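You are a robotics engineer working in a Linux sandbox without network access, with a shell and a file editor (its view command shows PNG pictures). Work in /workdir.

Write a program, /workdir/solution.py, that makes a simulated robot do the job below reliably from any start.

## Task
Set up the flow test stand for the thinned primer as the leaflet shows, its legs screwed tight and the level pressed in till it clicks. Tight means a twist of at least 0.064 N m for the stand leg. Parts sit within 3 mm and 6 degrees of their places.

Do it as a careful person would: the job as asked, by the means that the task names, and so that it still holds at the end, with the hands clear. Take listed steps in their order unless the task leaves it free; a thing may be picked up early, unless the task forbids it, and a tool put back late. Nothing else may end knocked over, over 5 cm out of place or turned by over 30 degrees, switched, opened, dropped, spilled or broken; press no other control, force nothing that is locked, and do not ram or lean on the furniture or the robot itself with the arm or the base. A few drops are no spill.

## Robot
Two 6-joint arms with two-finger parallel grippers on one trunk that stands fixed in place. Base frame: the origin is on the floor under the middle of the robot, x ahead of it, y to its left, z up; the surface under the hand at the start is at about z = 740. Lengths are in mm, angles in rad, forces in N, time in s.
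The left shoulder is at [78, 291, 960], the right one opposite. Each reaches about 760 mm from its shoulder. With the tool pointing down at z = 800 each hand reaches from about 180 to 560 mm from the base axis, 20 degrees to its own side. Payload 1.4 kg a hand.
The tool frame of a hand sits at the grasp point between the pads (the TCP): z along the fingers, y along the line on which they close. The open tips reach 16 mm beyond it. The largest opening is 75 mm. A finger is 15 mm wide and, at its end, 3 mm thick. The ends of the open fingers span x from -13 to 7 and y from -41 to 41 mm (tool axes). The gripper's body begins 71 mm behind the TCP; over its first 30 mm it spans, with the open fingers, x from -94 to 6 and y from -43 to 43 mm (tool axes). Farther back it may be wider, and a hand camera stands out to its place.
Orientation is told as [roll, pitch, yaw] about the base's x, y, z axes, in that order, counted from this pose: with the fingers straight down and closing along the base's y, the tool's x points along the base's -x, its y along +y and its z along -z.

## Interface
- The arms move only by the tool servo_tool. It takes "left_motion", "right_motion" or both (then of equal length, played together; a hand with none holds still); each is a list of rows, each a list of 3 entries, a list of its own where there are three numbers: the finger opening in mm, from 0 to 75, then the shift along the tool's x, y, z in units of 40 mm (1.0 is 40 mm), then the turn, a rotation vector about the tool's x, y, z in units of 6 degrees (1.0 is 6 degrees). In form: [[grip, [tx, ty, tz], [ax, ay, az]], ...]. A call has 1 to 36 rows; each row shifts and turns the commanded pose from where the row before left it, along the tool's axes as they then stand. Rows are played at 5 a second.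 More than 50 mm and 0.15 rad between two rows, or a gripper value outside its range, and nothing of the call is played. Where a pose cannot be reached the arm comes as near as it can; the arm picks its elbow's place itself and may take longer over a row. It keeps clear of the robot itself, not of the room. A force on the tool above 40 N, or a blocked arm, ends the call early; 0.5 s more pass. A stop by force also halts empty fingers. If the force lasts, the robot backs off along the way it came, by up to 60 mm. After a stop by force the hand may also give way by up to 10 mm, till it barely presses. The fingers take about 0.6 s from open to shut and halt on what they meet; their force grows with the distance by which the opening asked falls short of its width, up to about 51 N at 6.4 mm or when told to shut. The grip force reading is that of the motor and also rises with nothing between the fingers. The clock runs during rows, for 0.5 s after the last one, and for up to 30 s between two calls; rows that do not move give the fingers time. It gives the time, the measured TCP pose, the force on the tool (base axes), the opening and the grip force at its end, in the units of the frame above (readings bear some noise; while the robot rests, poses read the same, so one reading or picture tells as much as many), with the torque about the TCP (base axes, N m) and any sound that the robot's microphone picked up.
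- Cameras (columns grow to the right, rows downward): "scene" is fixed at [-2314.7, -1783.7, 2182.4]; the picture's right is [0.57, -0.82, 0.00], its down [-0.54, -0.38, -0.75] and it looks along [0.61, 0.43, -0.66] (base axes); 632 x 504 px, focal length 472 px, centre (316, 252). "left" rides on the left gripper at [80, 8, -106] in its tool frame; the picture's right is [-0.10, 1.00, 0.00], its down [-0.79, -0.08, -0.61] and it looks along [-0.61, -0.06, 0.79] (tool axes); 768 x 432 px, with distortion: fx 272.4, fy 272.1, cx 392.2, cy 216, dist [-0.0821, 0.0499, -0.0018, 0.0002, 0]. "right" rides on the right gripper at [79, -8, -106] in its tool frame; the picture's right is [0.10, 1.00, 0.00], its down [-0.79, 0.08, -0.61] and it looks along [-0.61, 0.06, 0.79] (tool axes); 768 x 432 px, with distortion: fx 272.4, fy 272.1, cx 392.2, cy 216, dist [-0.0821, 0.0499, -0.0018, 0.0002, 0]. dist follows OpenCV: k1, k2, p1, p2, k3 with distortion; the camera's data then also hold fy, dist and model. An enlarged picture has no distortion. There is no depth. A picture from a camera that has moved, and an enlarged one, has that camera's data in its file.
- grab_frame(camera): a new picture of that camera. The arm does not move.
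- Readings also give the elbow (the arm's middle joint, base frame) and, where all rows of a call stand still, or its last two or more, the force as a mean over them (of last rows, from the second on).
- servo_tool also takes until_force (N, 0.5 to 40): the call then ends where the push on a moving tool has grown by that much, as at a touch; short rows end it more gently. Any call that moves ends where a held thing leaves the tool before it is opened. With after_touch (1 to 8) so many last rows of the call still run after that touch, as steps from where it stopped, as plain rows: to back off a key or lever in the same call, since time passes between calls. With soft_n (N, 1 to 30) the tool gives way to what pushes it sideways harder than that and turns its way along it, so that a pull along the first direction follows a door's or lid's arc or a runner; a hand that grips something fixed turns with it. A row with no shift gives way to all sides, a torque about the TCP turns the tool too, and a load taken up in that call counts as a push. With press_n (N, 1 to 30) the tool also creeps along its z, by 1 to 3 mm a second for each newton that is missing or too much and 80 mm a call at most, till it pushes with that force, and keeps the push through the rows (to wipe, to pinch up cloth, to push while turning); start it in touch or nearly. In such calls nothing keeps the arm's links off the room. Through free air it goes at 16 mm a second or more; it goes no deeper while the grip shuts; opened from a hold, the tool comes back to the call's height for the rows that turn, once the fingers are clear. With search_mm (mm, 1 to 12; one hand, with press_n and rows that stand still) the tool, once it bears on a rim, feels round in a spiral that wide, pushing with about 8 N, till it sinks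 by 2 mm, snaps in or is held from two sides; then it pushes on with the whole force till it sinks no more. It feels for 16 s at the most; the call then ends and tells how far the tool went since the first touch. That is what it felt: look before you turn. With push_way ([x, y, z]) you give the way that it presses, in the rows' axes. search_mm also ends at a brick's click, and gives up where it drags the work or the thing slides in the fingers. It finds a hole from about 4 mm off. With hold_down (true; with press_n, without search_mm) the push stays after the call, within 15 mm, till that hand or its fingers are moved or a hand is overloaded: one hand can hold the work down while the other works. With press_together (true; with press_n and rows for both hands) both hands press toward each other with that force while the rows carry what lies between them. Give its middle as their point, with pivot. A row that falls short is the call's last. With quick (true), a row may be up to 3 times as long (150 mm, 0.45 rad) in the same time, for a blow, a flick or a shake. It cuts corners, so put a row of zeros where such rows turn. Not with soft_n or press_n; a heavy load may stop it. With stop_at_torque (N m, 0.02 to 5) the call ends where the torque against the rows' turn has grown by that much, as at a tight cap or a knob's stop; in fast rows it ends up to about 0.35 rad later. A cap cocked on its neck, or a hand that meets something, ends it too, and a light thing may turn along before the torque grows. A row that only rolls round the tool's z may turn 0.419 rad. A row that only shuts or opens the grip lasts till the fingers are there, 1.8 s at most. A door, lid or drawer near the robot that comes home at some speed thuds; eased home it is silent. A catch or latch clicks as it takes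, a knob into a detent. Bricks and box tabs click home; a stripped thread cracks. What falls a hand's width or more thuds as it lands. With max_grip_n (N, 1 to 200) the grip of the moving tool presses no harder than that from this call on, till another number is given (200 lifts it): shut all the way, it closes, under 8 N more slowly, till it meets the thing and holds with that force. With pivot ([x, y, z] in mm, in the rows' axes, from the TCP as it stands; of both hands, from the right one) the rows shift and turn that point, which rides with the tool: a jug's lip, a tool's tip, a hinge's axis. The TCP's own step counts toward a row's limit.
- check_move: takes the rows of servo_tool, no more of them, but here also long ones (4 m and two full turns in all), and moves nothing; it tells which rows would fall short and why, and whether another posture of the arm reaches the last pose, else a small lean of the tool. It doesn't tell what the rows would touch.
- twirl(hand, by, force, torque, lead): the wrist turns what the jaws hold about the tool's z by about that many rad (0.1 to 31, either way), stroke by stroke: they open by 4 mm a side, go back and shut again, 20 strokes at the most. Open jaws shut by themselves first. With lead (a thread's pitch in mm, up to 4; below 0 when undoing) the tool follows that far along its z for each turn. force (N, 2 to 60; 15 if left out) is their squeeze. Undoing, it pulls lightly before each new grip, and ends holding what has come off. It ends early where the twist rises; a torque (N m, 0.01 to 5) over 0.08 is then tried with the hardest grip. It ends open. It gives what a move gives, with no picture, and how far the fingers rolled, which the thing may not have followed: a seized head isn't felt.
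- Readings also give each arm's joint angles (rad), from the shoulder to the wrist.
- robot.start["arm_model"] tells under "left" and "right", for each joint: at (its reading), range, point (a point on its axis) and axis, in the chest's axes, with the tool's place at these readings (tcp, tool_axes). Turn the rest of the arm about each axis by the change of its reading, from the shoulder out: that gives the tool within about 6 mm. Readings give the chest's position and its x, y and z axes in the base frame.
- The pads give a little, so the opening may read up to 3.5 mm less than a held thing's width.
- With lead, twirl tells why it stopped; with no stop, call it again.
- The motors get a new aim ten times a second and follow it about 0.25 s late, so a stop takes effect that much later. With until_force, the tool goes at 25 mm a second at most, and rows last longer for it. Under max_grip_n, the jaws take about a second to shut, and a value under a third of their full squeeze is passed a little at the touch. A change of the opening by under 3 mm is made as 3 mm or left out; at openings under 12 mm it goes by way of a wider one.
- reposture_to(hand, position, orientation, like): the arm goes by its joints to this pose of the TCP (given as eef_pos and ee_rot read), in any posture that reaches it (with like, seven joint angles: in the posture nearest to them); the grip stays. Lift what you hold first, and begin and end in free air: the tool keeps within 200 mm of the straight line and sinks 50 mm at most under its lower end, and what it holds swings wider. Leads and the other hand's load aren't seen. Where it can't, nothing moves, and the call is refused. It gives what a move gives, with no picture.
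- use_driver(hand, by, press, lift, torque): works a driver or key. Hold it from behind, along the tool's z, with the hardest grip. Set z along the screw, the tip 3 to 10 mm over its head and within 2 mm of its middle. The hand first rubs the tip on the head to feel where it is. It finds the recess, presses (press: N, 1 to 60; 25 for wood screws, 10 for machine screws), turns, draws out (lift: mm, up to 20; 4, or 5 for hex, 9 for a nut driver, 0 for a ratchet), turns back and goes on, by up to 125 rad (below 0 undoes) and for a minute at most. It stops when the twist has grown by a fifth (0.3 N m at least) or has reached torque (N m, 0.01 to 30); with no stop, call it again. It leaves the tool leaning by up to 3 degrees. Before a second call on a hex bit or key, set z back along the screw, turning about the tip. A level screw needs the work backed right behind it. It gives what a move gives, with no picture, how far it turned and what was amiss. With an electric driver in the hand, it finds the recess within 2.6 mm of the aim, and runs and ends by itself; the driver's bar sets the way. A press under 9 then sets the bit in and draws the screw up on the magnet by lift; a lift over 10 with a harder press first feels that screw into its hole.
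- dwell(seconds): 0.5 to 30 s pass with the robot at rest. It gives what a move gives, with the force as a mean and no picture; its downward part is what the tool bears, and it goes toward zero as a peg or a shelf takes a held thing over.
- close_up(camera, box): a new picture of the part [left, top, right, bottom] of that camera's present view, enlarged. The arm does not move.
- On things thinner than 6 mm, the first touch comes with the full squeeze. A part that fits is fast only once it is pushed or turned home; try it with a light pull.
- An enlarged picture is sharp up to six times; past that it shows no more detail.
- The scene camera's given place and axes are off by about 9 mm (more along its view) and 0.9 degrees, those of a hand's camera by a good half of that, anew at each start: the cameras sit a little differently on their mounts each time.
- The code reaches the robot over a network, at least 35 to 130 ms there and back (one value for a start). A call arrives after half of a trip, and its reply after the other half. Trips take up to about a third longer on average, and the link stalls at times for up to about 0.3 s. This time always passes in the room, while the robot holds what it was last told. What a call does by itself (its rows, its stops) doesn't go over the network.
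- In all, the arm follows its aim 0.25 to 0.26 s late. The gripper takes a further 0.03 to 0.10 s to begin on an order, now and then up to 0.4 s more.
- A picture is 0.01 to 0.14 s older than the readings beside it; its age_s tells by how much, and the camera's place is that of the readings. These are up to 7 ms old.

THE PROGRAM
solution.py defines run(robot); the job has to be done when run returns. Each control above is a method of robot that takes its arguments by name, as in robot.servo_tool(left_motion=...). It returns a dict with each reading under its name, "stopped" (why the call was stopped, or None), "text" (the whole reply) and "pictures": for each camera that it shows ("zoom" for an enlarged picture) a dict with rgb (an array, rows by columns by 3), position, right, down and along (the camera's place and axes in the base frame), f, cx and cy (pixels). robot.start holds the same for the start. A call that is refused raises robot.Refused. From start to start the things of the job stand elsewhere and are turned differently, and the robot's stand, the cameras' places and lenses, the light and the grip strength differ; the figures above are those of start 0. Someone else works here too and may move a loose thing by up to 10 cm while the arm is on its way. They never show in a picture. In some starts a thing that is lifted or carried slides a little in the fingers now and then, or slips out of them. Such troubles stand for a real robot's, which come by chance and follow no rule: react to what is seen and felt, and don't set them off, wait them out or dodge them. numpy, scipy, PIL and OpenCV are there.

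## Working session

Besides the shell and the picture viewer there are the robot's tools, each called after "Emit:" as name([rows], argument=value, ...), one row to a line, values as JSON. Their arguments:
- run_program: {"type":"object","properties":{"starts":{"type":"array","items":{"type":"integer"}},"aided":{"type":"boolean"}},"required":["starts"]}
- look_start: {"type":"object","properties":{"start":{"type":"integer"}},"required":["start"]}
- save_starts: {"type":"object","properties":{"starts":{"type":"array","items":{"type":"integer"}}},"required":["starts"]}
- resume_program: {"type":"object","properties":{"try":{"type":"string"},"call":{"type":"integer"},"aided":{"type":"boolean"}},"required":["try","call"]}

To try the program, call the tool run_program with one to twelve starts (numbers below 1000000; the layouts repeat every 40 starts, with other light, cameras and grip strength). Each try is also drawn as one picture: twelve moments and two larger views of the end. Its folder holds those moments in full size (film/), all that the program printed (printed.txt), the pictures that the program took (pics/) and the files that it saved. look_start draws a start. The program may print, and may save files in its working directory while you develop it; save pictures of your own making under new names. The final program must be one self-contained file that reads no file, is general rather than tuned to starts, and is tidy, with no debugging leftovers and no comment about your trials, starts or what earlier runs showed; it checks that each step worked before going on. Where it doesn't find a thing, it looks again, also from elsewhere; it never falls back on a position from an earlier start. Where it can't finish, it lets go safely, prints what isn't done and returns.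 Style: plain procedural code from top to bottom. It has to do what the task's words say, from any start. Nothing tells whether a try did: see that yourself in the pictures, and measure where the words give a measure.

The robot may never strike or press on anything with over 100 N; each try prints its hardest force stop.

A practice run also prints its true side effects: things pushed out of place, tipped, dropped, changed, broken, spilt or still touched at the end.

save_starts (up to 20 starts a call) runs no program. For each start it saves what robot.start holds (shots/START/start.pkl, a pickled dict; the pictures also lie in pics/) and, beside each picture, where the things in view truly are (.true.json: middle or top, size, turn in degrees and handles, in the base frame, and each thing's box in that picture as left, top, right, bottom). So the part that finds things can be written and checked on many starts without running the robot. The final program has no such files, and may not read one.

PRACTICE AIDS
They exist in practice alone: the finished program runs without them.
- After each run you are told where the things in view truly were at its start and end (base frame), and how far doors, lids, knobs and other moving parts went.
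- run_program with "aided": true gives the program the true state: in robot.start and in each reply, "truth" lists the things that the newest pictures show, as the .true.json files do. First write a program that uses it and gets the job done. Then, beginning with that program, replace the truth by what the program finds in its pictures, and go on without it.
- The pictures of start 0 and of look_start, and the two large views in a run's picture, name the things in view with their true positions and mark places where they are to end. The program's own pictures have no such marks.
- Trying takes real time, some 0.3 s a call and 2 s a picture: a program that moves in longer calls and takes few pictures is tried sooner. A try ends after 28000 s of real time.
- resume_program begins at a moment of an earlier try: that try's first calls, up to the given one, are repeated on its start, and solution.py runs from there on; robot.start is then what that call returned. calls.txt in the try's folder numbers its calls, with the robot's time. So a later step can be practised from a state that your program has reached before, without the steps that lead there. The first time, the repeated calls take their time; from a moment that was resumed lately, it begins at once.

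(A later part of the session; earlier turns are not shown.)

```bash
cd /workdir; ls; wc -l src/*.py *.py; cat src/10_geometry.py src/20_drawings.py
```

```text
arm0.pkl
arm1.pkl
armfit0.py
armfit1.py
ba.pkl
ba0.py
ba1.py
ba2.pkl
ba2.py
base.py
build.py
cal0.py
edge.py
fing.py
fing2.py
fview.py
g1.py
g2.py
geo.pkl
geo.py
geo2.py
geo3.py
hull.py
kin.py
lib.py
lib0.py
mont.py
obs.pkl
off.py
pics
prof.py
prof2.py
rect.py
rect2.py
runs
shots
showlog.py
solids.py
solution.py
src
start0
stiff.py
t_survey.py
top.py
v
   241 src/10_geometry.py
    67 src/20_drawings.py
   159 src/30_arms.py
    76 src/40_driving.py
   179 src/50_seeing.py
    55 src/60_finding.py
    19 armfit0.py
    25 armfit1.py
    19 ba0.py
    50 ba1.py
    32 ba2.py
    23 base.py
     6 build.py
    12 cal0.py
    72 edge.py
    29 fing.py
    34 fing2.py
     7 fview.py
    16 g1.py
    42 g2.py
    86 geo.py
     7 geo2.py
     5 geo3.py
    17 hull.py
    44 kin.py
   777 lib.py
    88 lib0.py
    14 mont.py
    35 off.py
    20 prof.py
    11 prof2.py
    16 rect.py
    11 rect2.py
    16 showlog.py
    48 solids.py
   806 solution.py
    12 stiff.py
    29 t_survey.py
    18 top.py
  3223 total
"""Sets up the flow test stand as its leaflet shows.

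The hand cameras find everything by fitting drawings of the parts to the edges
in their pictures. The same fits show where the hands truly are, so each look
also corrects the arms' readings. Lengths are in mm, angles in rad. Poses are
4 x 4 frames in the bench frame: its origin lies on the bench top under the
beaker's seat, with x away from the robot, y to the left and z up.
"""
import cv2
import numpy as np
from numpy.linalg import inv, norm
from scipy.spatial import ConvexHull
from scipy.spatial.transform import Rotation

X, Y, Z = np.eye(3)
HANDS = ("left", "right")
DICE = np.random.default_rng(0)


# ---------------------------------------------------------------- frames

def shift(x=0.0, y=0.0, z=0.0):
    place = np.stack(np.broadcast_arrays(x, y, z), -1)
    T = np.tile(np.eye(4), place.shape[:-1] + (1, 1))
    T[..., :3, 3] = place
    return T


def spin(axis, angle):
    """Frames turned about the x (0), y (1) or z (2) axis."""
    T = np.tile(np.eye(4), np.shape(angle) + (1, 1))
    i, j = (axis + 1) % 3, (axis + 2) % 3
    T[..., i, i] = T[..., j, j] = np.cos(angle)
    T[..., j, i] = np.sin(angle)
    T[..., i, j] = -np.sin(angle)
    return T


def motion(step, about=np.zeros(3)):
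    """The frame that turns by the vector step[3:] about a point and shifts by step[:3]."""
    T = np.eye(4)
    T[:3, :3] = cv2.Rodrigues(np.array(step[3:], float))[0]
    T[:3, 3] = about + step[:3] - T[:3, :3] @ about
    return T


def step_between(A, B):
    """The shift and turn that take frame A to frame B."""
    turn = Rotation.from_matrix(B[:3, :3] @ A[:3, :3].T).as_rotvec()
    return np.r_[B[:3, 3] - A[:3, 3], turn]


def carry(T, points):
    return np.atleast_2d(points) @ np.swapaxes(T[..., :3, :3], -1, -2) + T[..., None, :3, 3]


def spread(place, turn):
    """Covariance of a step, from its deviations in mm and rad."""
    return np.diag(np.r_[np.ones(3) * place, np.ones(3) * turn] ** 2 + 1e-12)


def tilt(T):
    return np.arccos(np.clip(T[..., 2, 2], -1, 1))


# ---------------------------------------------------------------- solids

def turned(profile, x=0.0, y=0.0, drawn=True):
    """A solid of revolution from its (radius, height) profile."""
    profile = np.array(profile, float)
    r = profile[:, 0].max()
    return dict(profile=profile, at=np.array([x, y, 0.0]), drawn=drawn,
                low=np.array([x - r, y - r, profile[:, 1].min()]),
                high=np.array([x + r, y + r, profile[:, 1].max()]))


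def disc(r, z, x=0.0, y=0.0):
    return turned([(r, z), (0, z)], x, y)


def rod(r, z0, z1, x=0.0, y=0.0):
    return turned([(0, z0), (r, z0), (r, z1), (0, z1)], x, y, drawn=False)


def hull(corners, lines=(), bore=0.0):
    """A convex solid, drawn by the given lines, with a round hole through its middle."""
    corners = np.array(corners, float)
    planes = np.unique(ConvexHull(corners).equations.round(6), axis=0)
    return dict(corners=corners, planes=planes, lines=np.array(lines, float), bore=bore,
                drawn=len(lines) > 0, low=corners.min(0), high=corners.max(0))


def block(x0, x1, y0, y1, z0, z1, drawn=True, bore=0.0):
    corners = np.array([(x, y, z) for x in (x0, x1) for y in (y0, y1) for z in (z0, z1)])
    lines = [corners[[i, i | bit]] for i in range(8) for bit in (1, 2, 4) if not i & bit]
    if z1 - z0 < 0.5:
        lines = [line for line in lines if line[:, 2].min() == z1]
    return hull(corners, lines if drawn else (), bore)


def along(a, b, pace):
    """Points and directions along a line."""
    length = norm(b - a)
    n = max(1, round(length / pace))
    return np.c_[a + np.outer((np.arange(n) + 0.5) / n, b - a), np.tile((b - a) / length, (n, 1))]


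def outline(solid, eye, pace):
    """Points and directions along a solid's edges and its contour for that eye."""
    if "planes" in solid:
        return [along(a, b, pace) for a, b in solid["lines"]]
    at, profile = solid["at"], solid["profile"]
    e = eye - at
    curves = []
    for r, z in np.unique(profile[profile[:, 0] > 0], axis=0):
        a = np.linspace(0, 2 * np.pi, max(8, round(2 * np.pi * r / pace)), endpoint=False)
        c, s = np.cos(a), np.sin(a)
        curves.append(np.stack([at[0] + r * c, at[1] + r * s, z + 0 * a, -s, c, 0 * a], 1))
    for (r0, z0), (r1, z1) in zip(profile, profile[1:]):
        if z1 - z0 > 2:
            c = (r0 + (r1 - r0) / (z1 - z0) * (e[2] - z0)) / (np.hypot(e[0], e[1]) + 1e-9)
            for side in (1, -1) if abs(c) < 1 else ():
                a = np.arctan2(e[1], e[0]) + side * np.arccos(c)
                out = np.array([np.cos(a), np.sin(a), 0])
                curves.append(along(at + r0 * out + z0 * Z, at + r1 * out + z1 * Z, pace))
    return curves


def hides(solid, eye, points):
    """Which of the points the solid hides from the eye."""
    ray = eye - points
    near = 0.3 / norm(ray, axis=1)
    with np.errstate(all="ignore"):
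        if "planes" in solid:
            planes = solid["planes"]
            slope = ray @ planes[:, :3].T + 1e-12
            t = -(points @ planes[:, :3].T + planes[:, 3] + 0.03) / slope
            t0 = np.maximum(np.where(slope < 0, t, 0).max(1), 0.1 * near)
            t1 = np.minimum(np.where(slope > 0, t, 1).min(1), 1)
            middle = (solid["low"] + solid["high"]) / 2
            wide = [norm((points - middle + ray * t[:, None])[:, :2], axis=1) for t in (t0, t1)]
            return (t0 < t1) & (np.maximum(*wide) > solid["bore"] + 0.05)
        p = points - solid["at"]
        hit = np.zeros(len(p), bool)
        for (r0, z0), (r1, z1) in zip(solid["profile"], solid["profile"][1:]):
            if z0 == z1:
                t = (z0 - p[:, 2]) / ray[:, 2]
                r = np.hypot(p[:, 0] + t * ray[:, 0], p[:, 1] + t * ray[:, 1])
                hit |= (t > near) & (t < 1) & ((r - r0) * (r - r1) < 0)
                continue
            k = (r1 - r0) / (z1 - z0)
            r, rise = r0 + k * (p[:, 2] - z0), k * ray[:, 2]
            a = ray[:, 0] ** 2 + ray[:, 1] ** 2 - rise ** 2
            b = p[:, 0] * ray[:, 0] + p[:, 1] * ray[:, 1] - r * rise
            root = np.sqrt(b * b - a * (p[:, 0] ** 2 + p[:, 1] ** 2 - r * r))
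            for t in ((root - b) / a, (-root - b) / a):
                z = p[:, 2] + t * ray[:, 2]
                hit |= (t > near) & (t < 1) & ((z - z0) * (z - z1) < 0)
        return hit


def distance(solid, points):
    """How far the points lie outside the solid; negative within."""
    if "planes" in solid:
        outside = (points @ solid["planes"][:, :3].T + solid["planes"][:, 3]).max(1)
        if solid["bore"]:
            middle = (solid["low"] + solid["high"]) / 2
            outside = np.maximum(outside, solid["bore"] - norm((points - middle)[:, :2], axis=1))
        return outside
    r, z = norm((points - solid["at"])[:, :2], axis=1), points[:, 2]
    least, within = np.full(len(r), np.inf), np.zeros(len(r), bool)
    for (r0, z0), (r1, z1) in zip(solid["profile"], solid["profile"][1:]):
        dr, dz = r1 - r0, z1 - z0
        t = np.clip(((r - r0) * dr + (z - z0) * dz) / (dr * dr + dz * dz), 0, 1)
        least = np.minimum(least, np.hypot(r - r0 - t * dr, z - z0 - t * dz))
        if dz:
            within ^= ((z0 > z) != (z1 > z)) & (r0 + dr * (z - z0) / dz > r)
    return np.where(within, -least, least)


def skin(solids, pace):
    """Points spread over the solids' surfaces."""
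    points = []
    for solid in solids:
        if "planes" in solid:
            for a, b, c in solid["corners"][ConvexHull(solid["corners"]).simplices]:
                n = int(max(norm(b - a), norm(c - a), norm(c - b)) / pace * 2) + 1
                points += [a + (b - a) * i / n + (c - a) * j / n
                           for i in range(n + 1) for j in range(n + 1 - i)]
            continue
        for a, b in zip(solid["profile"], solid["profile"][1:]):
            for r, z in np.linspace(a, b, int(norm(b - a) / pace) + 2):
                turn = np.linspace(0, 2 * np.pi, int(2 * np.pi * r / pace) + 1, endpoint=False)
                points += list(solid["at"] + np.c_[r * np.cos(turn), r * np.sin(turn), z + 0 * turn])
    points = np.array(points)
    points = points[np.argsort(-norm(points - points.mean(0), axis=1))]
    kept = points[np.unique(np.floor(points / pace), axis=0, return_index=True)[1]]
    return np.vstack([kept, points[ConvexHull(points).vertices]])


def pieces(things):
    """Each solid of the things with the frame that leads into it."""
    for thing in things:
        back = inv(thing["T"])
        for solid in thing["solids"]:
            yield solid, back


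def hidden(things, eye, points):
    """Which of the points any of the things hides from the eye."""
    gone = np.zeros(len(points), bool)
    ray = points - eye
    ray /= norm(ray, axis=1)[:, None]
    for thing in things:
        back = inv(thing["T"])
        own_eye, own_points, own_ray = carry(back, eye)[0], carry(back, points), ray @ back[:3, :3].T
        for solid in thing["solids"]:
            middle, size = (solid["low"] + solid["high"]) / 2 - own_eye, solid["high"] - solid["low"]
            near = np.flatnonzero((middle @ middle - (own_ray @ middle) ** 2 < size @ size / 4) & ~gone)
            if len(near):
                gone[near] = hides(solid, own_eye, own_points[near])
    return gone


def clearance(points, things, radius=0.0, enough=25.0):
    """For each set of points (sets x points x 3) their least distance from the things."""
    least = np.full(len(points), float(enough))
    sets = np.repeat(np.arange(len(points)), points.shape[1])
    radius = np.broadcast_to(radius, points.shape[:2]).ravel()
    for thing in things:
        own = carry(inv(thing["T"]), points.reshape(-1, 3))
        margin = (radius + enough)[:, None]
        low = np.min([solid["low"] for solid in thing["solids"]], 0)
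        high = np.max([solid["high"] for solid in thing["solids"]], 0)
        close = np.flatnonzero(((own > low - margin) & (own < high + margin)).all(1))
        own, margin = own[close], margin[close]
        for solid in thing["solids"] if len(close) else ():
            near = ((own > solid["low"] - margin) & (own < solid["high"] + margin)).all(1)
            if near.any():
                np.minimum.at(least, sets[close[near]], distance(solid, own[near]) - radius[close[near]])
    return least


# ---------------------------------------------------------------- drawings of the bench and the parts

PLATE_TOP, TRAY_TOP = 12.0, 6.0
STUDS = [(54.0, 0.0), (-22.82, 48.94), (-22.82, -48.94)]
SOCKET = (-48.0, 0.0)
BRACKETS = (5.1, -105.1)


def board(x0, x1, y0, y1, low, top, screw_inset, screw_top):
    """A board that is screwed to the bench at its corners."""
    return [block(x0, x1, y0, y1, low, top)] + [
        disc(3.3, screw_top, x, y)
        for x in (x0 + screw_inset[0], x1 - screw_inset[0])
        for y in (y0 + screw_inset[1], y1 - screw_inset[1])]


def holder(x, half, top, bore):
    return [block(x - half, x + half, -240 - half, -240 + half, TRAY_TOP, top, bore=bore),
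            disc(bore, top, x, -240)]


BASE_PLATE = (
    board(-64.6, 79.5, -144.5, 79.5, 1.5, 11.1, (10.55, 11.5), 13.15)
    + [turned([(31.8, 12), (31.8, 19), (29, 19), (27, 17.15), (27, 12)])]
    + [turned([(3, 12), (3, 22.7), (2, 24.2), (0, 24.2)], x, y) for x, y in STUDS]
    + [block(-28.73, 39.02, y, y + 2.7, 12, 19.9) for y in (-131.02, -81.98)]
    + [block(x, x + 2.7, y, y + 11, 12, 19.9) for x in (-28.73, 36.32) for y in (-128.32, -92.98)])
LEG_TRAY = board(-185, 80, 110, 270, 1, 5.9, (8, 8), 7.15)
HOLDER_STRIP = (board(-185, 80, -285, -195, 1, 5.9, (8, 8), 7.15)
                + holder(30, 32.7, 58, 25.7) + holder(-70, 29, 20, 22) + holder(-150, 17.7, 18, 4.6))
GUN_TRAY = board(-190, 115, -625, -420, 1, 5.9, (8, 8), 7.15)
BENCH_TOP = (-238, 445, -420, 440)
ROOM = [block(-238, 445, -1500, 440, -60, 0, False),
        block(-900, 500, 440, 500, -60, 900, False),
        block(445, 500, -1500, 440, -60, 900, False),
        block(-180, 105, -615, -432, 0, 62, False),
        block(-180, 350, -1200, -630, 0, 280, False),
        block(125, 350, -1000, -510, 0, 280, False)]

LEG = [turned([(0, 0), (8, 0), (8, 13), (8, 80.8), (9, 80.8), (9, 110), (4, 110), (4, 122.5), (2.5, 124), (0, 124)])]
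BEAKER = [turned([(0, 0), (26, 0), (26, 12), (26, 24), (26, 36), (26, 48), (26, 60), (24, 60), (24, 2), (0, 2)])]
CUP = [turned([(0, 0), (5.2, 0), (5.2, 6.5), (25, 22), (25, 50), (29, 50), (29, 66), (22.9, 66), (21.8, 65),
               (21.8, 23), (0, 9)])]
SIEVE = [turned([(0, 0), (19.9, 0), (21.7, 12), (29, 12), (29, 28), (26.9, 28), (18.4, 1.2), (0, 1.2)])]
LEVEL = [turned([(0, 0), (3.85, 0), (3.85, 8.5), (11, 8.5), (11, 19.9), (10.4, 20.6), (9, 21), (4, 21),
                 (2.4, 21), (0, 21)])]
RING = ([turned([(25.7, 0), (68, 0), (68, 8), (25.7, 8), (25.7, 0)]),
         turned([(10.8, 8), (10.8, 10.7), (4.5, 10.7), (0, 10.7)], *SOCKET)]
        + [disc(4.6, 8, x, y) for x, y in STUDS])
WATCH = [hull([(sx * (30 - a), sy * (22 - b), 8.5 + sz * (8.5 - c))
               for sx in (1, -1) for sy in (1, -1) for sz in (1, -1)
               for a, b, c in ((0, 3, 3), (3, 0, 3), (3, 3, 0))]),
         block(1.5, 22.5, -18, 18, 17, 17.4), disc(5.5, 18, -16, 10), disc(5.5, 18, -16, -10)]

FINGER_EDGE = np.array([
    (5.95, 24.93, -54.45), (5.88, 19.88, -41.94), (5.88, 13.09, -25.98), (5.54, 7.39, -11.23),
    (5.66, 4.87, 3.02), (5.8, 2.66, 14.56), (4.93, 0.17, 15.37), (-3.1, 0, 14.99), (-8.05, 0, 11.1),
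    (-17.46, 0, 0.95), (-30.97, 0.89, -14.03), (-44.06, 1.75, -29.46)])
FINGER_CUTS = [(16, -6, 2.9), (0, -19.5, 5.6), (-11, -29.5, 7.6), (-38, -58, 18.5), (-55, -96, 26), (-70, -96, 26)]
FINGER = [hull([(x, y, z) for z, back, thick in pair for x in (back, 6) for y in (0, thick)])
          for pair in zip(FINGER_CUTS, FINGER_CUTS[1:])]
FINGER_EDGES = hull(FINGER[0]["corners"], list(zip(FINGER_EDGE, FINGER_EDGE[1:])))
PALM = [block(-96, 7, -44, 44, -87, -59, False), block(-96, -44, -22, 22, -108, -87, False),
        rod(31, -200, -87, -44)]
CAMERA = [block(-20, 75, -13, 13, -128, -116, False), block(68, 106, -24, 24, -141, -103, False)]
```

```bash
cd /workdir; cat src/30_arms.py src/40_driving.py
```

```text
# ---------------------------------------------------------------- the arms, as read and as they truly stand

SHOULDERS = {"left": np.array([60.0, 300, 960]), "right": np.array([60.0, -300, 960])}
FLANGE = shift(166.3, 0, -44) @ spin(1, np.pi / 2)
JOINT_LOW = np.array([-2.5, -1.535, 0.035, -1.535, -1.535, -2.059])
JOINT_HIGH = np.array([2.5, 2.059, 3.054, 1.535, 1.535, 2.059])
JOINT_AXES = (2, 1, 1, 1, 2, 0)
FRICTION = np.array([0.004, 0.013, 0.013, 0.004, 0.005, 0.006])
TOOL_DOWN = np.diag([-1.0, 1, -1, 1])

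# What may be wrong in one arm's readings: joint zeros, sag, play, its base and its hand.
ARM_ERRORS = np.r_[[0.04] * 6, [0.01] * 6, [0.003] * 6, [1.0] * 3, [0.7] * 3, [0.004] * 3]
ERRORS = np.r_[300, 300, 6, 0.002, 0.002, 0.5, ARM_ERRORS, ARM_ERRORS]

STATE = {}
ARMS = {}
THINGS = {}


def links(hand, q):
    """The frames of the six joints and of the tool, in the robot's base frame."""
    q = np.asarray(q)
    offsets = (SHOULDERS[hand], (20, 0, 0), (264, 0, 0), (245, 0, 60), (74, 0, 0), (0, 0, 0))
    frames, T = [], np.eye(4)
    for j, (offset, axis) in enumerate(zip(offsets, JOINT_AXES)):
        T = T @ shift(*offset) @ spin(axis, q[..., j] - (np.pi / 2 if j == 1 else 0))
        frames.append(T)
    return frames + [T @ FLANGE]


def joints(hand, T):
    """The joint angles for tool frames in the base frame, and their room to the nearest limit."""
    T = T @ inv(FLANGE)
    wrist = T[..., :3, 3] - SHOULDERS[hand]
    swing = np.arctan2(wrist[..., 1], wrist[..., 0])
    M = spin(2, -swing) @ T
    dip = np.arctan2(-M[..., 2, 0], M[..., 0, 0])
    dip = (dip + np.pi / 2) % (2 * np.pi) - np.pi / 2
    out = np.hypot(wrist[..., 0], wrist[..., 1]) - 20 - 74 * np.cos(dip)
    down = -wrist[..., 2] - 74 * np.sin(dip)
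    upper, fore, crank = 264, np.hypot(245, 60), np.arctan2(60, 245)
    stretch = (out ** 2 + down ** 2 - upper ** 2 - fore ** 2) / (2 * upper * fore)
    bend = np.arccos(np.clip(stretch, -1, 1))
    lift = np.arctan2(down, out) - np.arctan2(fore * np.sin(bend), upper + fore * np.cos(bend))
    q = np.stack([swing, lift + np.pi / 2, bend + crank, dip - lift - bend - crank,
                  np.arcsin(np.clip(M[..., 1, 0], -1, 1)), np.arctan2(-M[..., 1, 2], M[..., 1, 1])], -1)
    room = np.minimum(q - JOINT_LOW, JOINT_HIGH - q).min(-1)
    return q, np.minimum(room, 2 * (0.97 - stretch))


def arm_errors(hand):
    return slice(6, 33) if hand == "left" else slice(33, 60)


def levers(hand, q):
    """How much the arm's weight loads each joint."""
    frames = links(hand, q)
    mass = frames[6][..., :3, :] @ np.array([-44, 0, -110, 1])
    return np.stack([np.cross(mass - T[..., :3, 3], -Z / 400)[..., None, :] @ T[..., :3, axis, None]
                     for T, axis in zip(frames, JOINT_AXES)], -1)[..., 0, 0, :]


def mounts(hand):
    """Where the arm's base stands in the bench frame, and the hand on its flange."""
    errors = STATE["errors"]
    own = errors[arm_errors(hand)]
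    return STATE["base"] @ shift(*own[18:21]), motion(own[21:27])


def misread(hand, q, push):
    own = STATE["errors"][arm_errors(hand)]
    return own[:6] + own[6:12] * levers(hand, q) + own[12:18] * push


def true_links(hand, q, push=0.0):
    """The frames of the joints and the tool in the bench frame, for joint angles as read."""
    base, mount = mounts(hand)
    frames = [base @ T for T in links(hand, q + misread(hand, q, push))]
    return frames[:6] + [frames[6] @ mount]


def true_joints(hand, T):
    """The joint angles, as they will be read, that bring the tool to frames in the bench frame."""
    base, mount = mounts(hand)
    q, room = joints(hand, inv(base) @ T @ inv(mount))
    q = q - misread(hand, q, 0.0)
    return q, np.minimum(room, np.minimum(q - JOINT_LOW, JOINT_HIGH - q).min(-1))


def pushing(hand):
    """Which way each motor leans against its joint's friction."""
    return np.clip((ARMS[hand]["aim"] - ARMS[hand]["q"]) / FRICTION, -1, 1)


def tool(hand):
    """Where the tool is now: by the corrected readings and the last look from near this posture."""
    arm = ARMS[hand]
    T = true_links(hand, arm["q"], pushing(hand))[6]
    q, miss = arm["miss"]
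    return motion(miss * np.exp(-4 * np.sum((arm["q"] - q) ** 2)), T[:3, 3]) @ T


def sensitivity(hand, q, push):
    """The tool's frame, and how it moves with each of the errors."""
    frames = true_links(hand, q, push)
    T = frames[6]
    tip = T[:3, 3]
    axes = np.array([F[:3, axis] for F, axis in zip(frames, JOINT_AXES)])
    by_joint = np.c_[np.cross(axes, tip - np.array([F[:3, 3] for F in frames[:6]])), axes].T
    J = np.zeros((6, len(ERRORS)))
    J[:, :6] = np.eye(6)
    J[:3, 3:6] = np.cross(np.eye(3), tip).T
    J[:, arm_errors(hand)] = np.c_[by_joint, by_joint * levers(hand, q), by_joint * push,
                                   np.r_[STATE["base"][:3, :3], np.zeros((3, 3))], np.kron(np.eye(2), T[:3, :3])]
    return T, J


def calibrate():
    """Fits the robot's place and the errors of its readings to all sightings of the hands."""
    for _ in range(2):
        known = np.diag(ERRORS ** -2.0)
        pull = -known @ STATE["errors"]
        for hand, q, push, seen, doubt in STATE["sightings"]:
            T, J = sensitivity(hand, q, push)
            miss, weight = step_between(T, seen), inv(doubt + spread(0.4, 0.003))
            weight /= 1 + (miss @ weight @ miss / 40 if len(STATE["sightings"]) > 8 else 0)
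            known += J.T @ weight @ J
            pull += J.T @ weight @ miss
        STATE["doubt"] = inv(known)
        step = STATE["doubt"] @ pull
        STATE["errors"] += step
        STATE["base"] = motion(step[:6]) @ STATE["base"]


def tool_doubt(hand):
    """The covariance of the tool's pose as the corrected readings give it."""
    J = sensitivity(hand, ARMS[hand]["q"], pushing(hand))[1]
    return J @ STATE["doubt"] @ J.T + spread(0.8, 0.005)


def gripper(T, gap):
    """The hand with its fingers that far open, as things."""
    return [dict(solids=PALM + CAMERA, T=T)] + [
        dict(solids=FINGER, T=T @ np.diag([1, side, 1, 1]) @ shift(0, gap / 2, 0)) for side in (1, -1)]


def forearm(hand):
    """An arm's links and its hand, as things."""
    frames = true_links(hand, ARMS[hand]["q"])
    return [dict(solids=[block(-45, 310, -42, 42, -42, 42, False)], T=frames[1]),
            dict(solids=[block(-45, 285, -40, 40, -42, 98, False)], T=frames[2]),
            dict(solids=[block(-40, 110, -38, 38, -40, 105, False)], T=frames[3])
            ] + gripper(frames[6], ARMS[hand]["gap"])


def other(hand):
    return HANDS[1 - HANDS.index(hand)]


# ---------------------------------------------------------------- driving the arms

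class Trouble(Exception):
    """A step did not go as it should."""


def read(reply):
    STATE["reply"] = reply
    for hand, arm in ARMS.items():
        T = shift(*reply[hand + "_eef_pos"])
        T[:3, :3] = Rotation.from_euler("xyz", reply[hand + "_ee_rot"]).as_matrix()
        arm["read"] = T @ TOOL_DOWN
        arm["q"] = joints(hand, arm["read"])[0]
        arm["gap"] = reply[hand + "_finger_gap"]
    return reply


def wake(robot):
    STATE.clear()
    THINGS.clear()
    STATE.update(robot=robot, errors=np.zeros(len(ERRORS)), doubt=np.diag(ERRORS ** 2), sightings=[],
                 base=shift(0, 0, -740))
    for hand in HANDS:
        ARMS[hand] = dict(grip=75.0, miss=(np.zeros(6), np.zeros(6)), holds=None)
    read(robot.start)
    for arm in ARMS.values():
        arm["aim"] = arm["q"].copy()


def paced(hand, path, speed):
    """Aims along a path of joint angles, one for each row, easing in and out."""
    path = np.vstack([ARMS[hand]["aim"], path])
    fine = np.vstack([np.linspace(a, b, 12, endpoint=False) for a, b in zip(path, path[1:])] + [path[-1]])
    T = links(hand, fine)[6]
    turn = Rotation.from_matrix(T[1:, :3, :3] @ np.swapaxes(T[:-1, :3, :3], 1, 2)).magnitude()
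    effort = np.max([norm(np.diff(T[:, :3, 3], axis=0), axis=1), 270 * turn,
                     200 * np.abs(np.diff(fine, axis=0)).max(1)], 0)
    covered = np.r_[0, np.cumsum(effort + 1e-9)]
    n = int(covered[-1] / speed) + (3 if covered[-1] > speed / 3 else 1)
    stride = np.minimum(np.minimum(np.arange(n) + 1, n - np.arange(n)), 3)
    marks = np.cumsum(stride) / stride.sum() * covered[-1]
    return np.array([np.interp(marks, covered, column) for column in fine.T]).T


def play(aims, **options):
    """Plays lists of aims (joint angles) for one or both hands; tells if all rows ran."""
    count = max(len(a) for a in aims.values())
    for first in range(0, count, 36):
        rows = {}
        for hand, q in aims.items():
            q = np.asarray(q)[np.minimum(np.arange(first, min(first + 36, count)), len(q) - 1)]
            T = links(hand, np.vstack([ARMS[hand]["aim"], q]))[6]
            steps = inv(T[:-1]) @ T[1:]
            turns = Rotation.from_matrix(steps[:, :3, :3]).as_rotvec(degrees=True)
            rows[hand + "_motion"] = [[float(ARMS[hand]["grip"]), (step[:3, 3] / 40).tolist(), (turn / 6).tolist()]
                                      for step, turn in zip(steps, turns)]
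            ARMS[hand]["aim"] = q[-1].copy()
        reply = read(STATE["robot"].servo_tool(**rows, **options))
        STATE["heard"] = STATE.get("heard", "") + reply["text"]
        if reply["stopped"]:
            for hand in aims:
                ARMS[hand]["aim"] = ARMS[hand]["q"].copy()
            return False
    return True


def drive(hand, path, speed=30.0, **options):
    aims = paced(hand, path, speed)
    return play({hand: np.vstack([aims, aims[-1]])}, **options)


def set_grip(hand, gap, rows=1, **options):
    ARMS[hand]["grip"] = float(np.clip(gap, 0, 75))
    return play({hand: [ARMS[hand]["aim"]] * rows}, **options)
```

```bash
cd /workdir; cat src/50_seeing.py src/60_finding.py; cat build.py t_survey.py off.py
```

```text
# ---------------------------------------------------------------- pictures, and fitting drawings to their edges

FULL_VIEW = (0, 0, 768, 432)


def snap(hand, box=FULL_VIEW):
    """A picture of a part of the hand camera's view."""
    shot = STATE["robot"].close_up(camera=hand, box=[int(round(side)) for side in box])["pictures"]["zoom"]
    return develop(hand, shot)


def develop(hand, shot):
    arm = ARMS[hand]
    if "lens" not in arm:
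        T = shift(*shot["position"])
        T[:3, :3] = Rotation.from_matrix(np.c_[shot["right"], shot["down"], shot["along"]]).as_matrix()
        arm["lens"] = inv(arm["read"]) @ T
    tones = cv2.GaussianBlur(np.sqrt(shot["rgb"].astype(np.float32) + 4), (0, 0), 0.8)
    grain = np.median(norm(tones[::3, 2::3] - tones[::3, :-2:3][:, :tones[0, 2::3].shape[0]], axis=2)) / 2
    T = tool(hand)
    return dict(hand=hand, rgb=shot["rgb"], tones=tones, faint=0.1 + 1.5 * grain, f=shot["f"],
                middle=np.array([shot["cx"], shot["cy"]]) - 0.5, size=np.array(tones.shape[1::-1]),
                cam=T @ arm["lens"], gap=arm["gap"], others=forearm(other(hand)))


def project(pic, points):
    """Pixels and depths of points."""
    own = (points - pic["cam"][:3, 3]) @ pic["cam"][:3, :3]
    return own[..., :2] / np.maximum(own[..., 2:], 1e-3) * pic["f"] + pic["middle"], own[..., 2]


def framed(pic, points, border=3):
    pixels, depth = project(pic, points)
    return (depth > 15) & (pixels > border).all(-1) & (pixels < pic["size"] - 1 - border).all(-1)


def in_the_way(pic):
    """The parts of the robot that may hide things in this picture."""
    hand = gripper(pic["cam"] @ inv(ARMS[pic["hand"]]["lens"]), pic["gap"] - 0.8)
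    hand[0]["solids"] = PALM
    for finger in hand[1:]:
        finger["T"] = finger["T"] @ shift(0.4, 0, 0.4) @ np.diag([1.03, 1.12, 1, 1])
    return hand + pic["others"]


def edges(things, pic, blockers, stride=4.0):
    """Points and directions of the things' edges that the picture shows."""
    eye, found = pic["cam"][:3, 3], [np.zeros((0, 6))]
    for thing in things:
        own_eye = carry(inv(thing["T"]), eye)[0]
        curves = []
        for solid in thing["solids"]:
            if solid["drawn"]:
                away = norm((solid["low"] + solid["high"]) / 2 - own_eye)
                curves += outline(solid, own_eye, max(0.8, stride * away / pic["f"]))
        if curves:
            E = np.vstack(curves)
            found.append(np.c_[carry(thing["T"], E[:, :3]), E[:, 3:] @ thing["T"][:3, :3].T])
    E = np.vstack(found)
    E = E[framed(pic, E[:, :3])]
    return E[~hidden(blockers, eye, E[:, :3])]


def crossings(pic, pixels, normals, reach):
    """Offsets and strengths of the four best edges that cross each normal."""
    offsets = np.arange(-reach - 1, reach + 1.01, 0.5)
    sideways = normals[:, None, ::-1] * [1.5, -1.5]
    grid = pixels[:, None] + offsets[:, None] * normals[:, None]
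    a, b, c = (cv2.remap(pic["tones"], (grid + side * sideways).astype(np.float32), None, cv2.INTER_LINEAR,
                         borderMode=cv2.BORDER_REPLICATE) for side in (-1, 0, 1))
    mean, slant = (a + b + c) / 3, (c - a)[:, 2:-2] / 3
    rise = mean[:, 2:] - mean[:, :-2]
    rise = np.sqrt(np.einsum("ijk,ijk->ij", rise, rise))
    peaks = (rise[:, 1:-1] > rise[:, :-2]) & (rise[:, 1:-1] >= rise[:, 2:])
    peaks = peaks * (rise[:, 1:-1] - 1.2 * np.sqrt(np.einsum("ijk,ijk->ij", slant, slant)))
    best, row = np.argsort(-peaks, axis=1)[:, :4], np.arange(len(pixels))[:, None]
    a, b, c = (rise[row, best + i] for i in range(3))
    strength = np.clip(peaks[row, best] / pic["faint"] - 0.5, 0, None)
    return (offsets[best + 2] + np.clip(0.25 * (a - c) / np.minimum(a - 2 * b + c, -1e-6), -0.3, 0.3),
            strength / (strength + 1))


def measure(pic, E, about, doubt):
    """How edge points move in the picture with a step, and where edges truly lie; in units of tolerance."""
    pixels, depth = project(pic, E[:, :3])
    ahead = project(pic, E[:, :3] + 0.1 * E[:, 3:])[0] - pixels
    normals = ahead[:, ::-1] * [1, -1] / (norm(ahead, axis=1)[:, None] + 1e-9)
    scale = (pic["f"] / depth)[:, None]
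    push = np.c_[normals, -np.sum(normals * (pixels - pic["middle"]), 1) / pic["f"]] @ pic["cam"][:3, :3].T * scale
    J = np.c_[push, np.cross(E[:, :3] - about, push)]
    wander = np.sqrt(np.percentile(np.einsum("ij,jk,ik->i", J, doubt, J), 80))
    offsets, strength = crossings(pic, pixels, normals, round(np.clip(2.5 * wander + 2, 3, 36)))
    tolerance = np.hypot(0.6, 0.13 * scale)
    return J / tolerance, offsets / tolerance, strength


def best_step(J, offsets, strength, expected, prior, doubt, tries):
    """The step that lays most edge points on edges, sought from many beginnings."""
    def match(steps, width, rows=slice(None)):
        miss = (offsets[rows] - (steps @ J[rows].T)[..., None]).astype(np.float32) / np.float32(width)
        return strength[rows] / (1 + miss * miss) ** 2

    known = inv(prior)
    wander = np.sqrt(np.mean(np.einsum("ij,jk,ik->i", J, doubt, J)))
    steps = np.zeros((1, 6))
    if tries > 1:
        few = DICE.permutation(len(J))[:200]
        steps = DICE.normal(size=(60 * tries, 6)) @ np.linalg.cholesky(doubt).T * DICE.uniform(0.3, 1.4, (60 * tries, 1))
        merit = match(steps, 1.5 + 0.2 * wander, few).max(2).sum(1)
        steps = np.vstack([np.zeros(6), steps[np.argsort(-merit)[:tries]]])
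    squares = (J[:, :, None] * J[:, None]).reshape(-1, 36)
    worth = 0.25 / max(1.0, len(J) / 500) ** 0.5
    for width in np.geomspace(2 + 0.25 * wander, 1.5, 7):
        weights = match(steps, width) ** 2
        target = (weights * offsets).sum(2) / (weights.sum(2) + 1e-12)
        weight = np.sqrt(weights.max(2)) * worth * (1.5 / width) ** 2
        sure = (weight @ squares).reshape(-1, 6, 6)
        steps = np.linalg.solve(sure + known, ((weight * target) @ J + known @ expected)[..., None])[..., 0]
    fits = match(steps, 1.5).max(2)
    i = np.argmax(worth * fits.sum(1) - 0.5 * np.einsum("ij,jk,ik->i", steps - expected, known, steps - expected))
    return steps[i], sure[i], fits[i].mean()


def fit(things, pics, prior, about, blockers, rounds=3, tries=12, stride=4.0):
    """The motion that lays the things' edges on the pictures' edges, its information, the fit's quality and size."""
    total, sure, quality, count = np.eye(4), np.zeros((6, 6)), 0.0, 0
    doubt = prior
    for turn in range(rounds):
        moved = [dict(thing, T=total @ thing["T"]) for thing in things]
        pivot = carry(total, about)[0]
        found = [(pic, edges(moved, pic, blockers(pic, moved), stride)) for pic in pics]
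        found = [measure(pic, E, pivot, doubt) for pic, E in found if len(E)]
        count = sum(len(f[0]) for f in found)
        if count < 15:
            return total, np.zeros((6, 6)), 0.0, count
        expected = step_between(total @ shift(*about), shift(*about))
        step, sure, quality = best_step(*(np.vstack(f) for f in zip(*found)), expected, prior, doubt,
                                        tries if turn < rounds - 1 else 1)
        total = motion(step, pivot) @ total
        doubt = inv(sure / 30 + 4 * inv(doubt))
    return total, sure, quality, count


def scenery(*but):
    return [thing for name, thing in THINGS.items() if name not in but]


def find_lens(hand, pics):
    """Finds the camera's true place on the hand from the fingers' outline."""
    arm = ARMS[hand]
    for prior in (spread(5, 0.006), spread(1, 0.004)):
        pics = [dict(pic, cam=arm["lens"]) for pic in pics]
        fingers = [dict(finger, solids=[FINGER_EDGES]) for finger in gripper(np.eye(4), pics[0]["gap"])[1:]]
        T, _, quality, _ = fit(fingers, pics, prior, arm["lens"][:3, 3], lambda pic, moved: [], 4, 30, 3.0)
        arm["lens"] = inv(T) @ arm["lens"]
    return quality


def locate(pics, rounds=3, tries=8):
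    """Finds where the pictures of one hand were taken from, by the fixed things that they show."""
    hand = pics[0]["hand"]
    arm, T = ARMS[hand], tool(hand)
    for pic in pics:
        pic["cam"] = T @ arm["lens"]
    marks = [thing for thing in THINGS.values() if thing.get("fixed")]
    rest = [thing for thing in THINGS.values() if not thing.get("fixed")]
    fixed, sure, quality, count = fit(marks, pics, tool_doubt(hand), T[:3, 3],
                                      lambda pic, moved: moved + rest + in_the_way(pic), rounds, tries, 5.0)
    if quality < 0.25 or count < 60:
        return 0.0
    seen = inv(fixed) @ T
    for pic in pics:
        pic["cam"] = seen @ arm["lens"]
    STATE["sightings"].append((hand, arm["q"], pushing(hand), seen, inv(sure + inv(spread(30, 0.2)))))
    calibrate()
    arm["miss"] = arm["q"], step_between(true_links(hand, arm["q"], pushing(hand))[6], seen)
    return quality


# ---------------------------------------------------------------- finding the bench and the things on it

def tint(pic, hue, width, vivid):
    """Where the picture has that hue (degrees) and at least that saturation."""
    if "hsv" not in pic:
        rgb = cv2.GaussianBlur(pic["rgb"].astype(np.float32) / 255, (0, 0), 0.8)
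        pic["hsv"] = cv2.cvtColor(rgb, cv2.COLOR_RGB2HSV)
    h, s, v = np.moveaxis(pic["hsv"], 2, 0)
    return ((np.abs((h - hue + 180) % 360 - 180) < width) & (s > vivid) & (s * v > 0.07)).astype(np.float32)


def lookup(pic, image, points, outside=0.0):
    """The image's values where the points appear."""
    pixels, depth = project(pic, points)
    pixels[depth < 15] = -9
    return cv2.remap(image, pixels.astype(np.float32), None, cv2.INTER_LINEAR, borderValue=outside)


def find_bench(pics):
    """Puts the bench frame roughly in place by the blue plate and the brown boards beside it."""
    x, y = np.meshgrid(np.arange(-100, 1200, 8.0), np.arange(-900, 900, 8.0), indexing="ij")
    ground = carry(STATE["base"], np.stack([x, y, 748 + 0 * x], -1))
    blue, brown = (np.mean([lookup(pic, tint(pic, *colour), ground) for pic in pics], 0)
                   for colour in ((212, 25, 0.3), (25, 20, 0.3)))
    u, v = np.meshgrid(*[np.arange(-344, 345, 8.0)] * 2, indexing="ij")

    def stamp(solids, turn):
        own = carry(spin(2, -turn), np.stack([u, v, 5 + 0 * u], -1)).reshape(-1, 3)
        d = np.min([distance(dict(s, planes=s["planes"][s["planes"][:, 2] == 0]), own) for s in solids], 0)
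        return np.select([d < 0, d < 25], [1, -0.5]).reshape(u.shape).astype(np.float32)

    best = (0, None)
    for turn in np.radians(np.arange(-90, 91, 4)):
        merit = (cv2.filter2D(blue, -1, stamp(BASE_PLATE[:1], turn))
                 + 0.3 * cv2.filter2D(brown, -1, stamp([LEG_TRAY[0], HOLDER_STRIP[0]], turn)))
        i = np.unravel_index(merit.argmax(), merit.shape)
        if merit[i] > best[0]:
            best = merit[i], shift(x[i], y[i], 740) @ spin(2, turn)
    if best[0] < 120:
        return False
    STATE["base"] = inv(best[1])
    STATE["errors"][:] = 0
    STATE["doubt"] = np.diag(np.r_[12, 12, 4, 0.002, 0.002, 0.04, ERRORS[6:]] ** 2)
    STATE["sightings"].clear()
    for name, solids in (("plate", BASE_PLATE), ("leg tray", LEG_TRAY), ("holders", HOLDER_STRIP),
                         ("gun tray", GUN_TRAY), ("room", ROOM)):
        THINGS[name] = dict(solids=solids, T=np.eye(4), fixed=True)
    return True


def hand_pose(x, y, z, pitch, yaw):
    """A tool frame with the fingers leaning forward by pitch, toward the heading yaw."""
    return shift(x, y, z) @ spin(2, yaw) @ spin(1, -pitch) @ TOOL_DOWN
import glob,sys
# build.py [main file]  -> solution.py ; lib.py holds the library alone
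lib=''.join(open(f).read() for f in sorted(glob.glob('/workdir/src/[1-8]*.py')))
open('/workdir/lib.py','w').write(lib)
extra=''.join(open(f).read() for f in sys.argv[1:])
open('/workdir/solution.py','w').write(lib+extra)


import pickle, time
np.set_printoptions(precision=2, suppress=True, linewidth=200)
LOG = []
_develop = develop
def develop(hand, shot):
    LOG.append(dict(hand=hand, shot=shot, reply={k: v for k, v in STATE["reply"].items() if k not in ("pictures", "text")},
                    aims={h: ARMS[h]["aim"].copy() for h in HANDS}))
    return _develop(hand, shot)

def run(robot):
    wake(robot)
    views = [(375, 120, 1060, 0.35, -0.15), (280, 130, 990, 0.0, -0.1), (330, 290, 980, 0.15, -0.25), (470, 190, 1030, 0.45, -0.45), (440, 300, 1040, 0.5, 0.0)]
    for i, (x, y, z, pitch, yaw) in enumerate(views):
        aims = {}
        for hand, side in zip(HANDS, (1, -1)):
            q, room = joints(hand, hand_pose(x, side * y, z, pitch, side * yaw))
            assert room > 0.02, (i, room)
            aims[hand] = paced(hand, [q], 35)
            aims[hand] = np.vstack([aims[hand], q, q])
        ok = play(aims)
        if not ok: print(STATE["reply"]["text"])
        if i == 0:
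            for hand in HANDS: snap(hand, (160, 130, 620, 388))
            for hand in HANDS: ARMS[hand]["grip"] = 0.0
            play({hand: [ARMS[hand]["aim"]] * 3 for hand in HANDS})
        for hand in HANDS: snap(hand)
    pickle.dump(dict(start={k: v for k, v in robot.start.items() if k != "pictures"}, log=LOG), open("log.pkl", "wb"))
import sys,pickle,time,glob,json,os
import lib; from lib import *
np.set_printoptions(precision=2,suppress=True,linewidth=220)
def load(s):
    d=pickle.load(open(glob.glob('runs/01[01]_start%d/log.pkl'%s)[0],'rb')); return d
class R: pass
def begin(d):
    R.start=d['start']; wake(R)
def at(l):
    read(l['reply'])
    for h in HANDS: ARMS[h]['aim']=l['aims'][h]
    return develop(l['hand'],l['shot'])
def overlay(pic,things,sc=1,col=(0,255,0),im=None,block=None,gamma=.7):
    a=cv2.resize((255*(pic['rgb']/255)**gamma).astype(np.uint8),None,fx=sc,fy=sc,interpolation=cv2.INTER_CUBIC) if im is None else im
    E=edges(things,pic,(list(THINGS.values())+in_the_way(pic)+things) if block is None else block,3.0)
    for u in project(pic,E[:,:3])[0]: cv2.circle(a,tuple(np.round(((u+.5)*sc-.5)*16).astype(int)),9,col,-1,cv2.LINE_AA,4)
    return a
def save(ims,cols=2,name='v/a.png',flip=True):
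    h=max(a.shape[0] for a in ims); w=max(a.shape[1] for a in ims)
    ims=[np.pad(a[::-1,::-1] if flip else a,((0,h-a.shape[0]),(0,w-a.shape[1]),(0,0))) for a in ims]
    while len(ims)%cols: ims.append(np.zeros_like(ims[0]))
    cv2.imwrite(name,np.vstack([np.hstack(ims[i:i+cols]) for i in range(0,len(ims),cols)])[:,:,::-1])
STARTS=list(range(20))+[44,48,54,57]
def survey(s,verbose=True):
    d=load(s); begin(d); L=d['log']; t=time.time(); out=[]
    for l in L[:2]:
        p=at(l); l0=ARMS[l['hand']]['lens'].copy(); out.append(find_lens(l['hand'],[p]))
    pics=[at(l) for l in L[2:4]]; ok=find_bench(pics); b0=inv(STATE['base'])[:3,3]; pics=[]
    for i,l in enumerate(L[2:]):
        p=at(l); out.append(locate([p],*((5,40) if i<2 else (3,8)))); pics.append(p)
    if verbose: print(s,ok,np.array(out),b0,inv(STATE['base'])[:3,3],np.degrees(step_between(np.eye(4),STATE['base'])[3:]),'faint %.2f'%pics[0]['faint'],'%.1fs'%(time.time()-t))
    return pics
if __name__=='__main__':
    for s in STARTS:
        pics=survey(s); pickle.dump((pics,{k:v for k,v in STATE.items() if k!='robot'},ARMS,THINGS),open('/tmp/sv%d.pkl'%s,'wb'))
```

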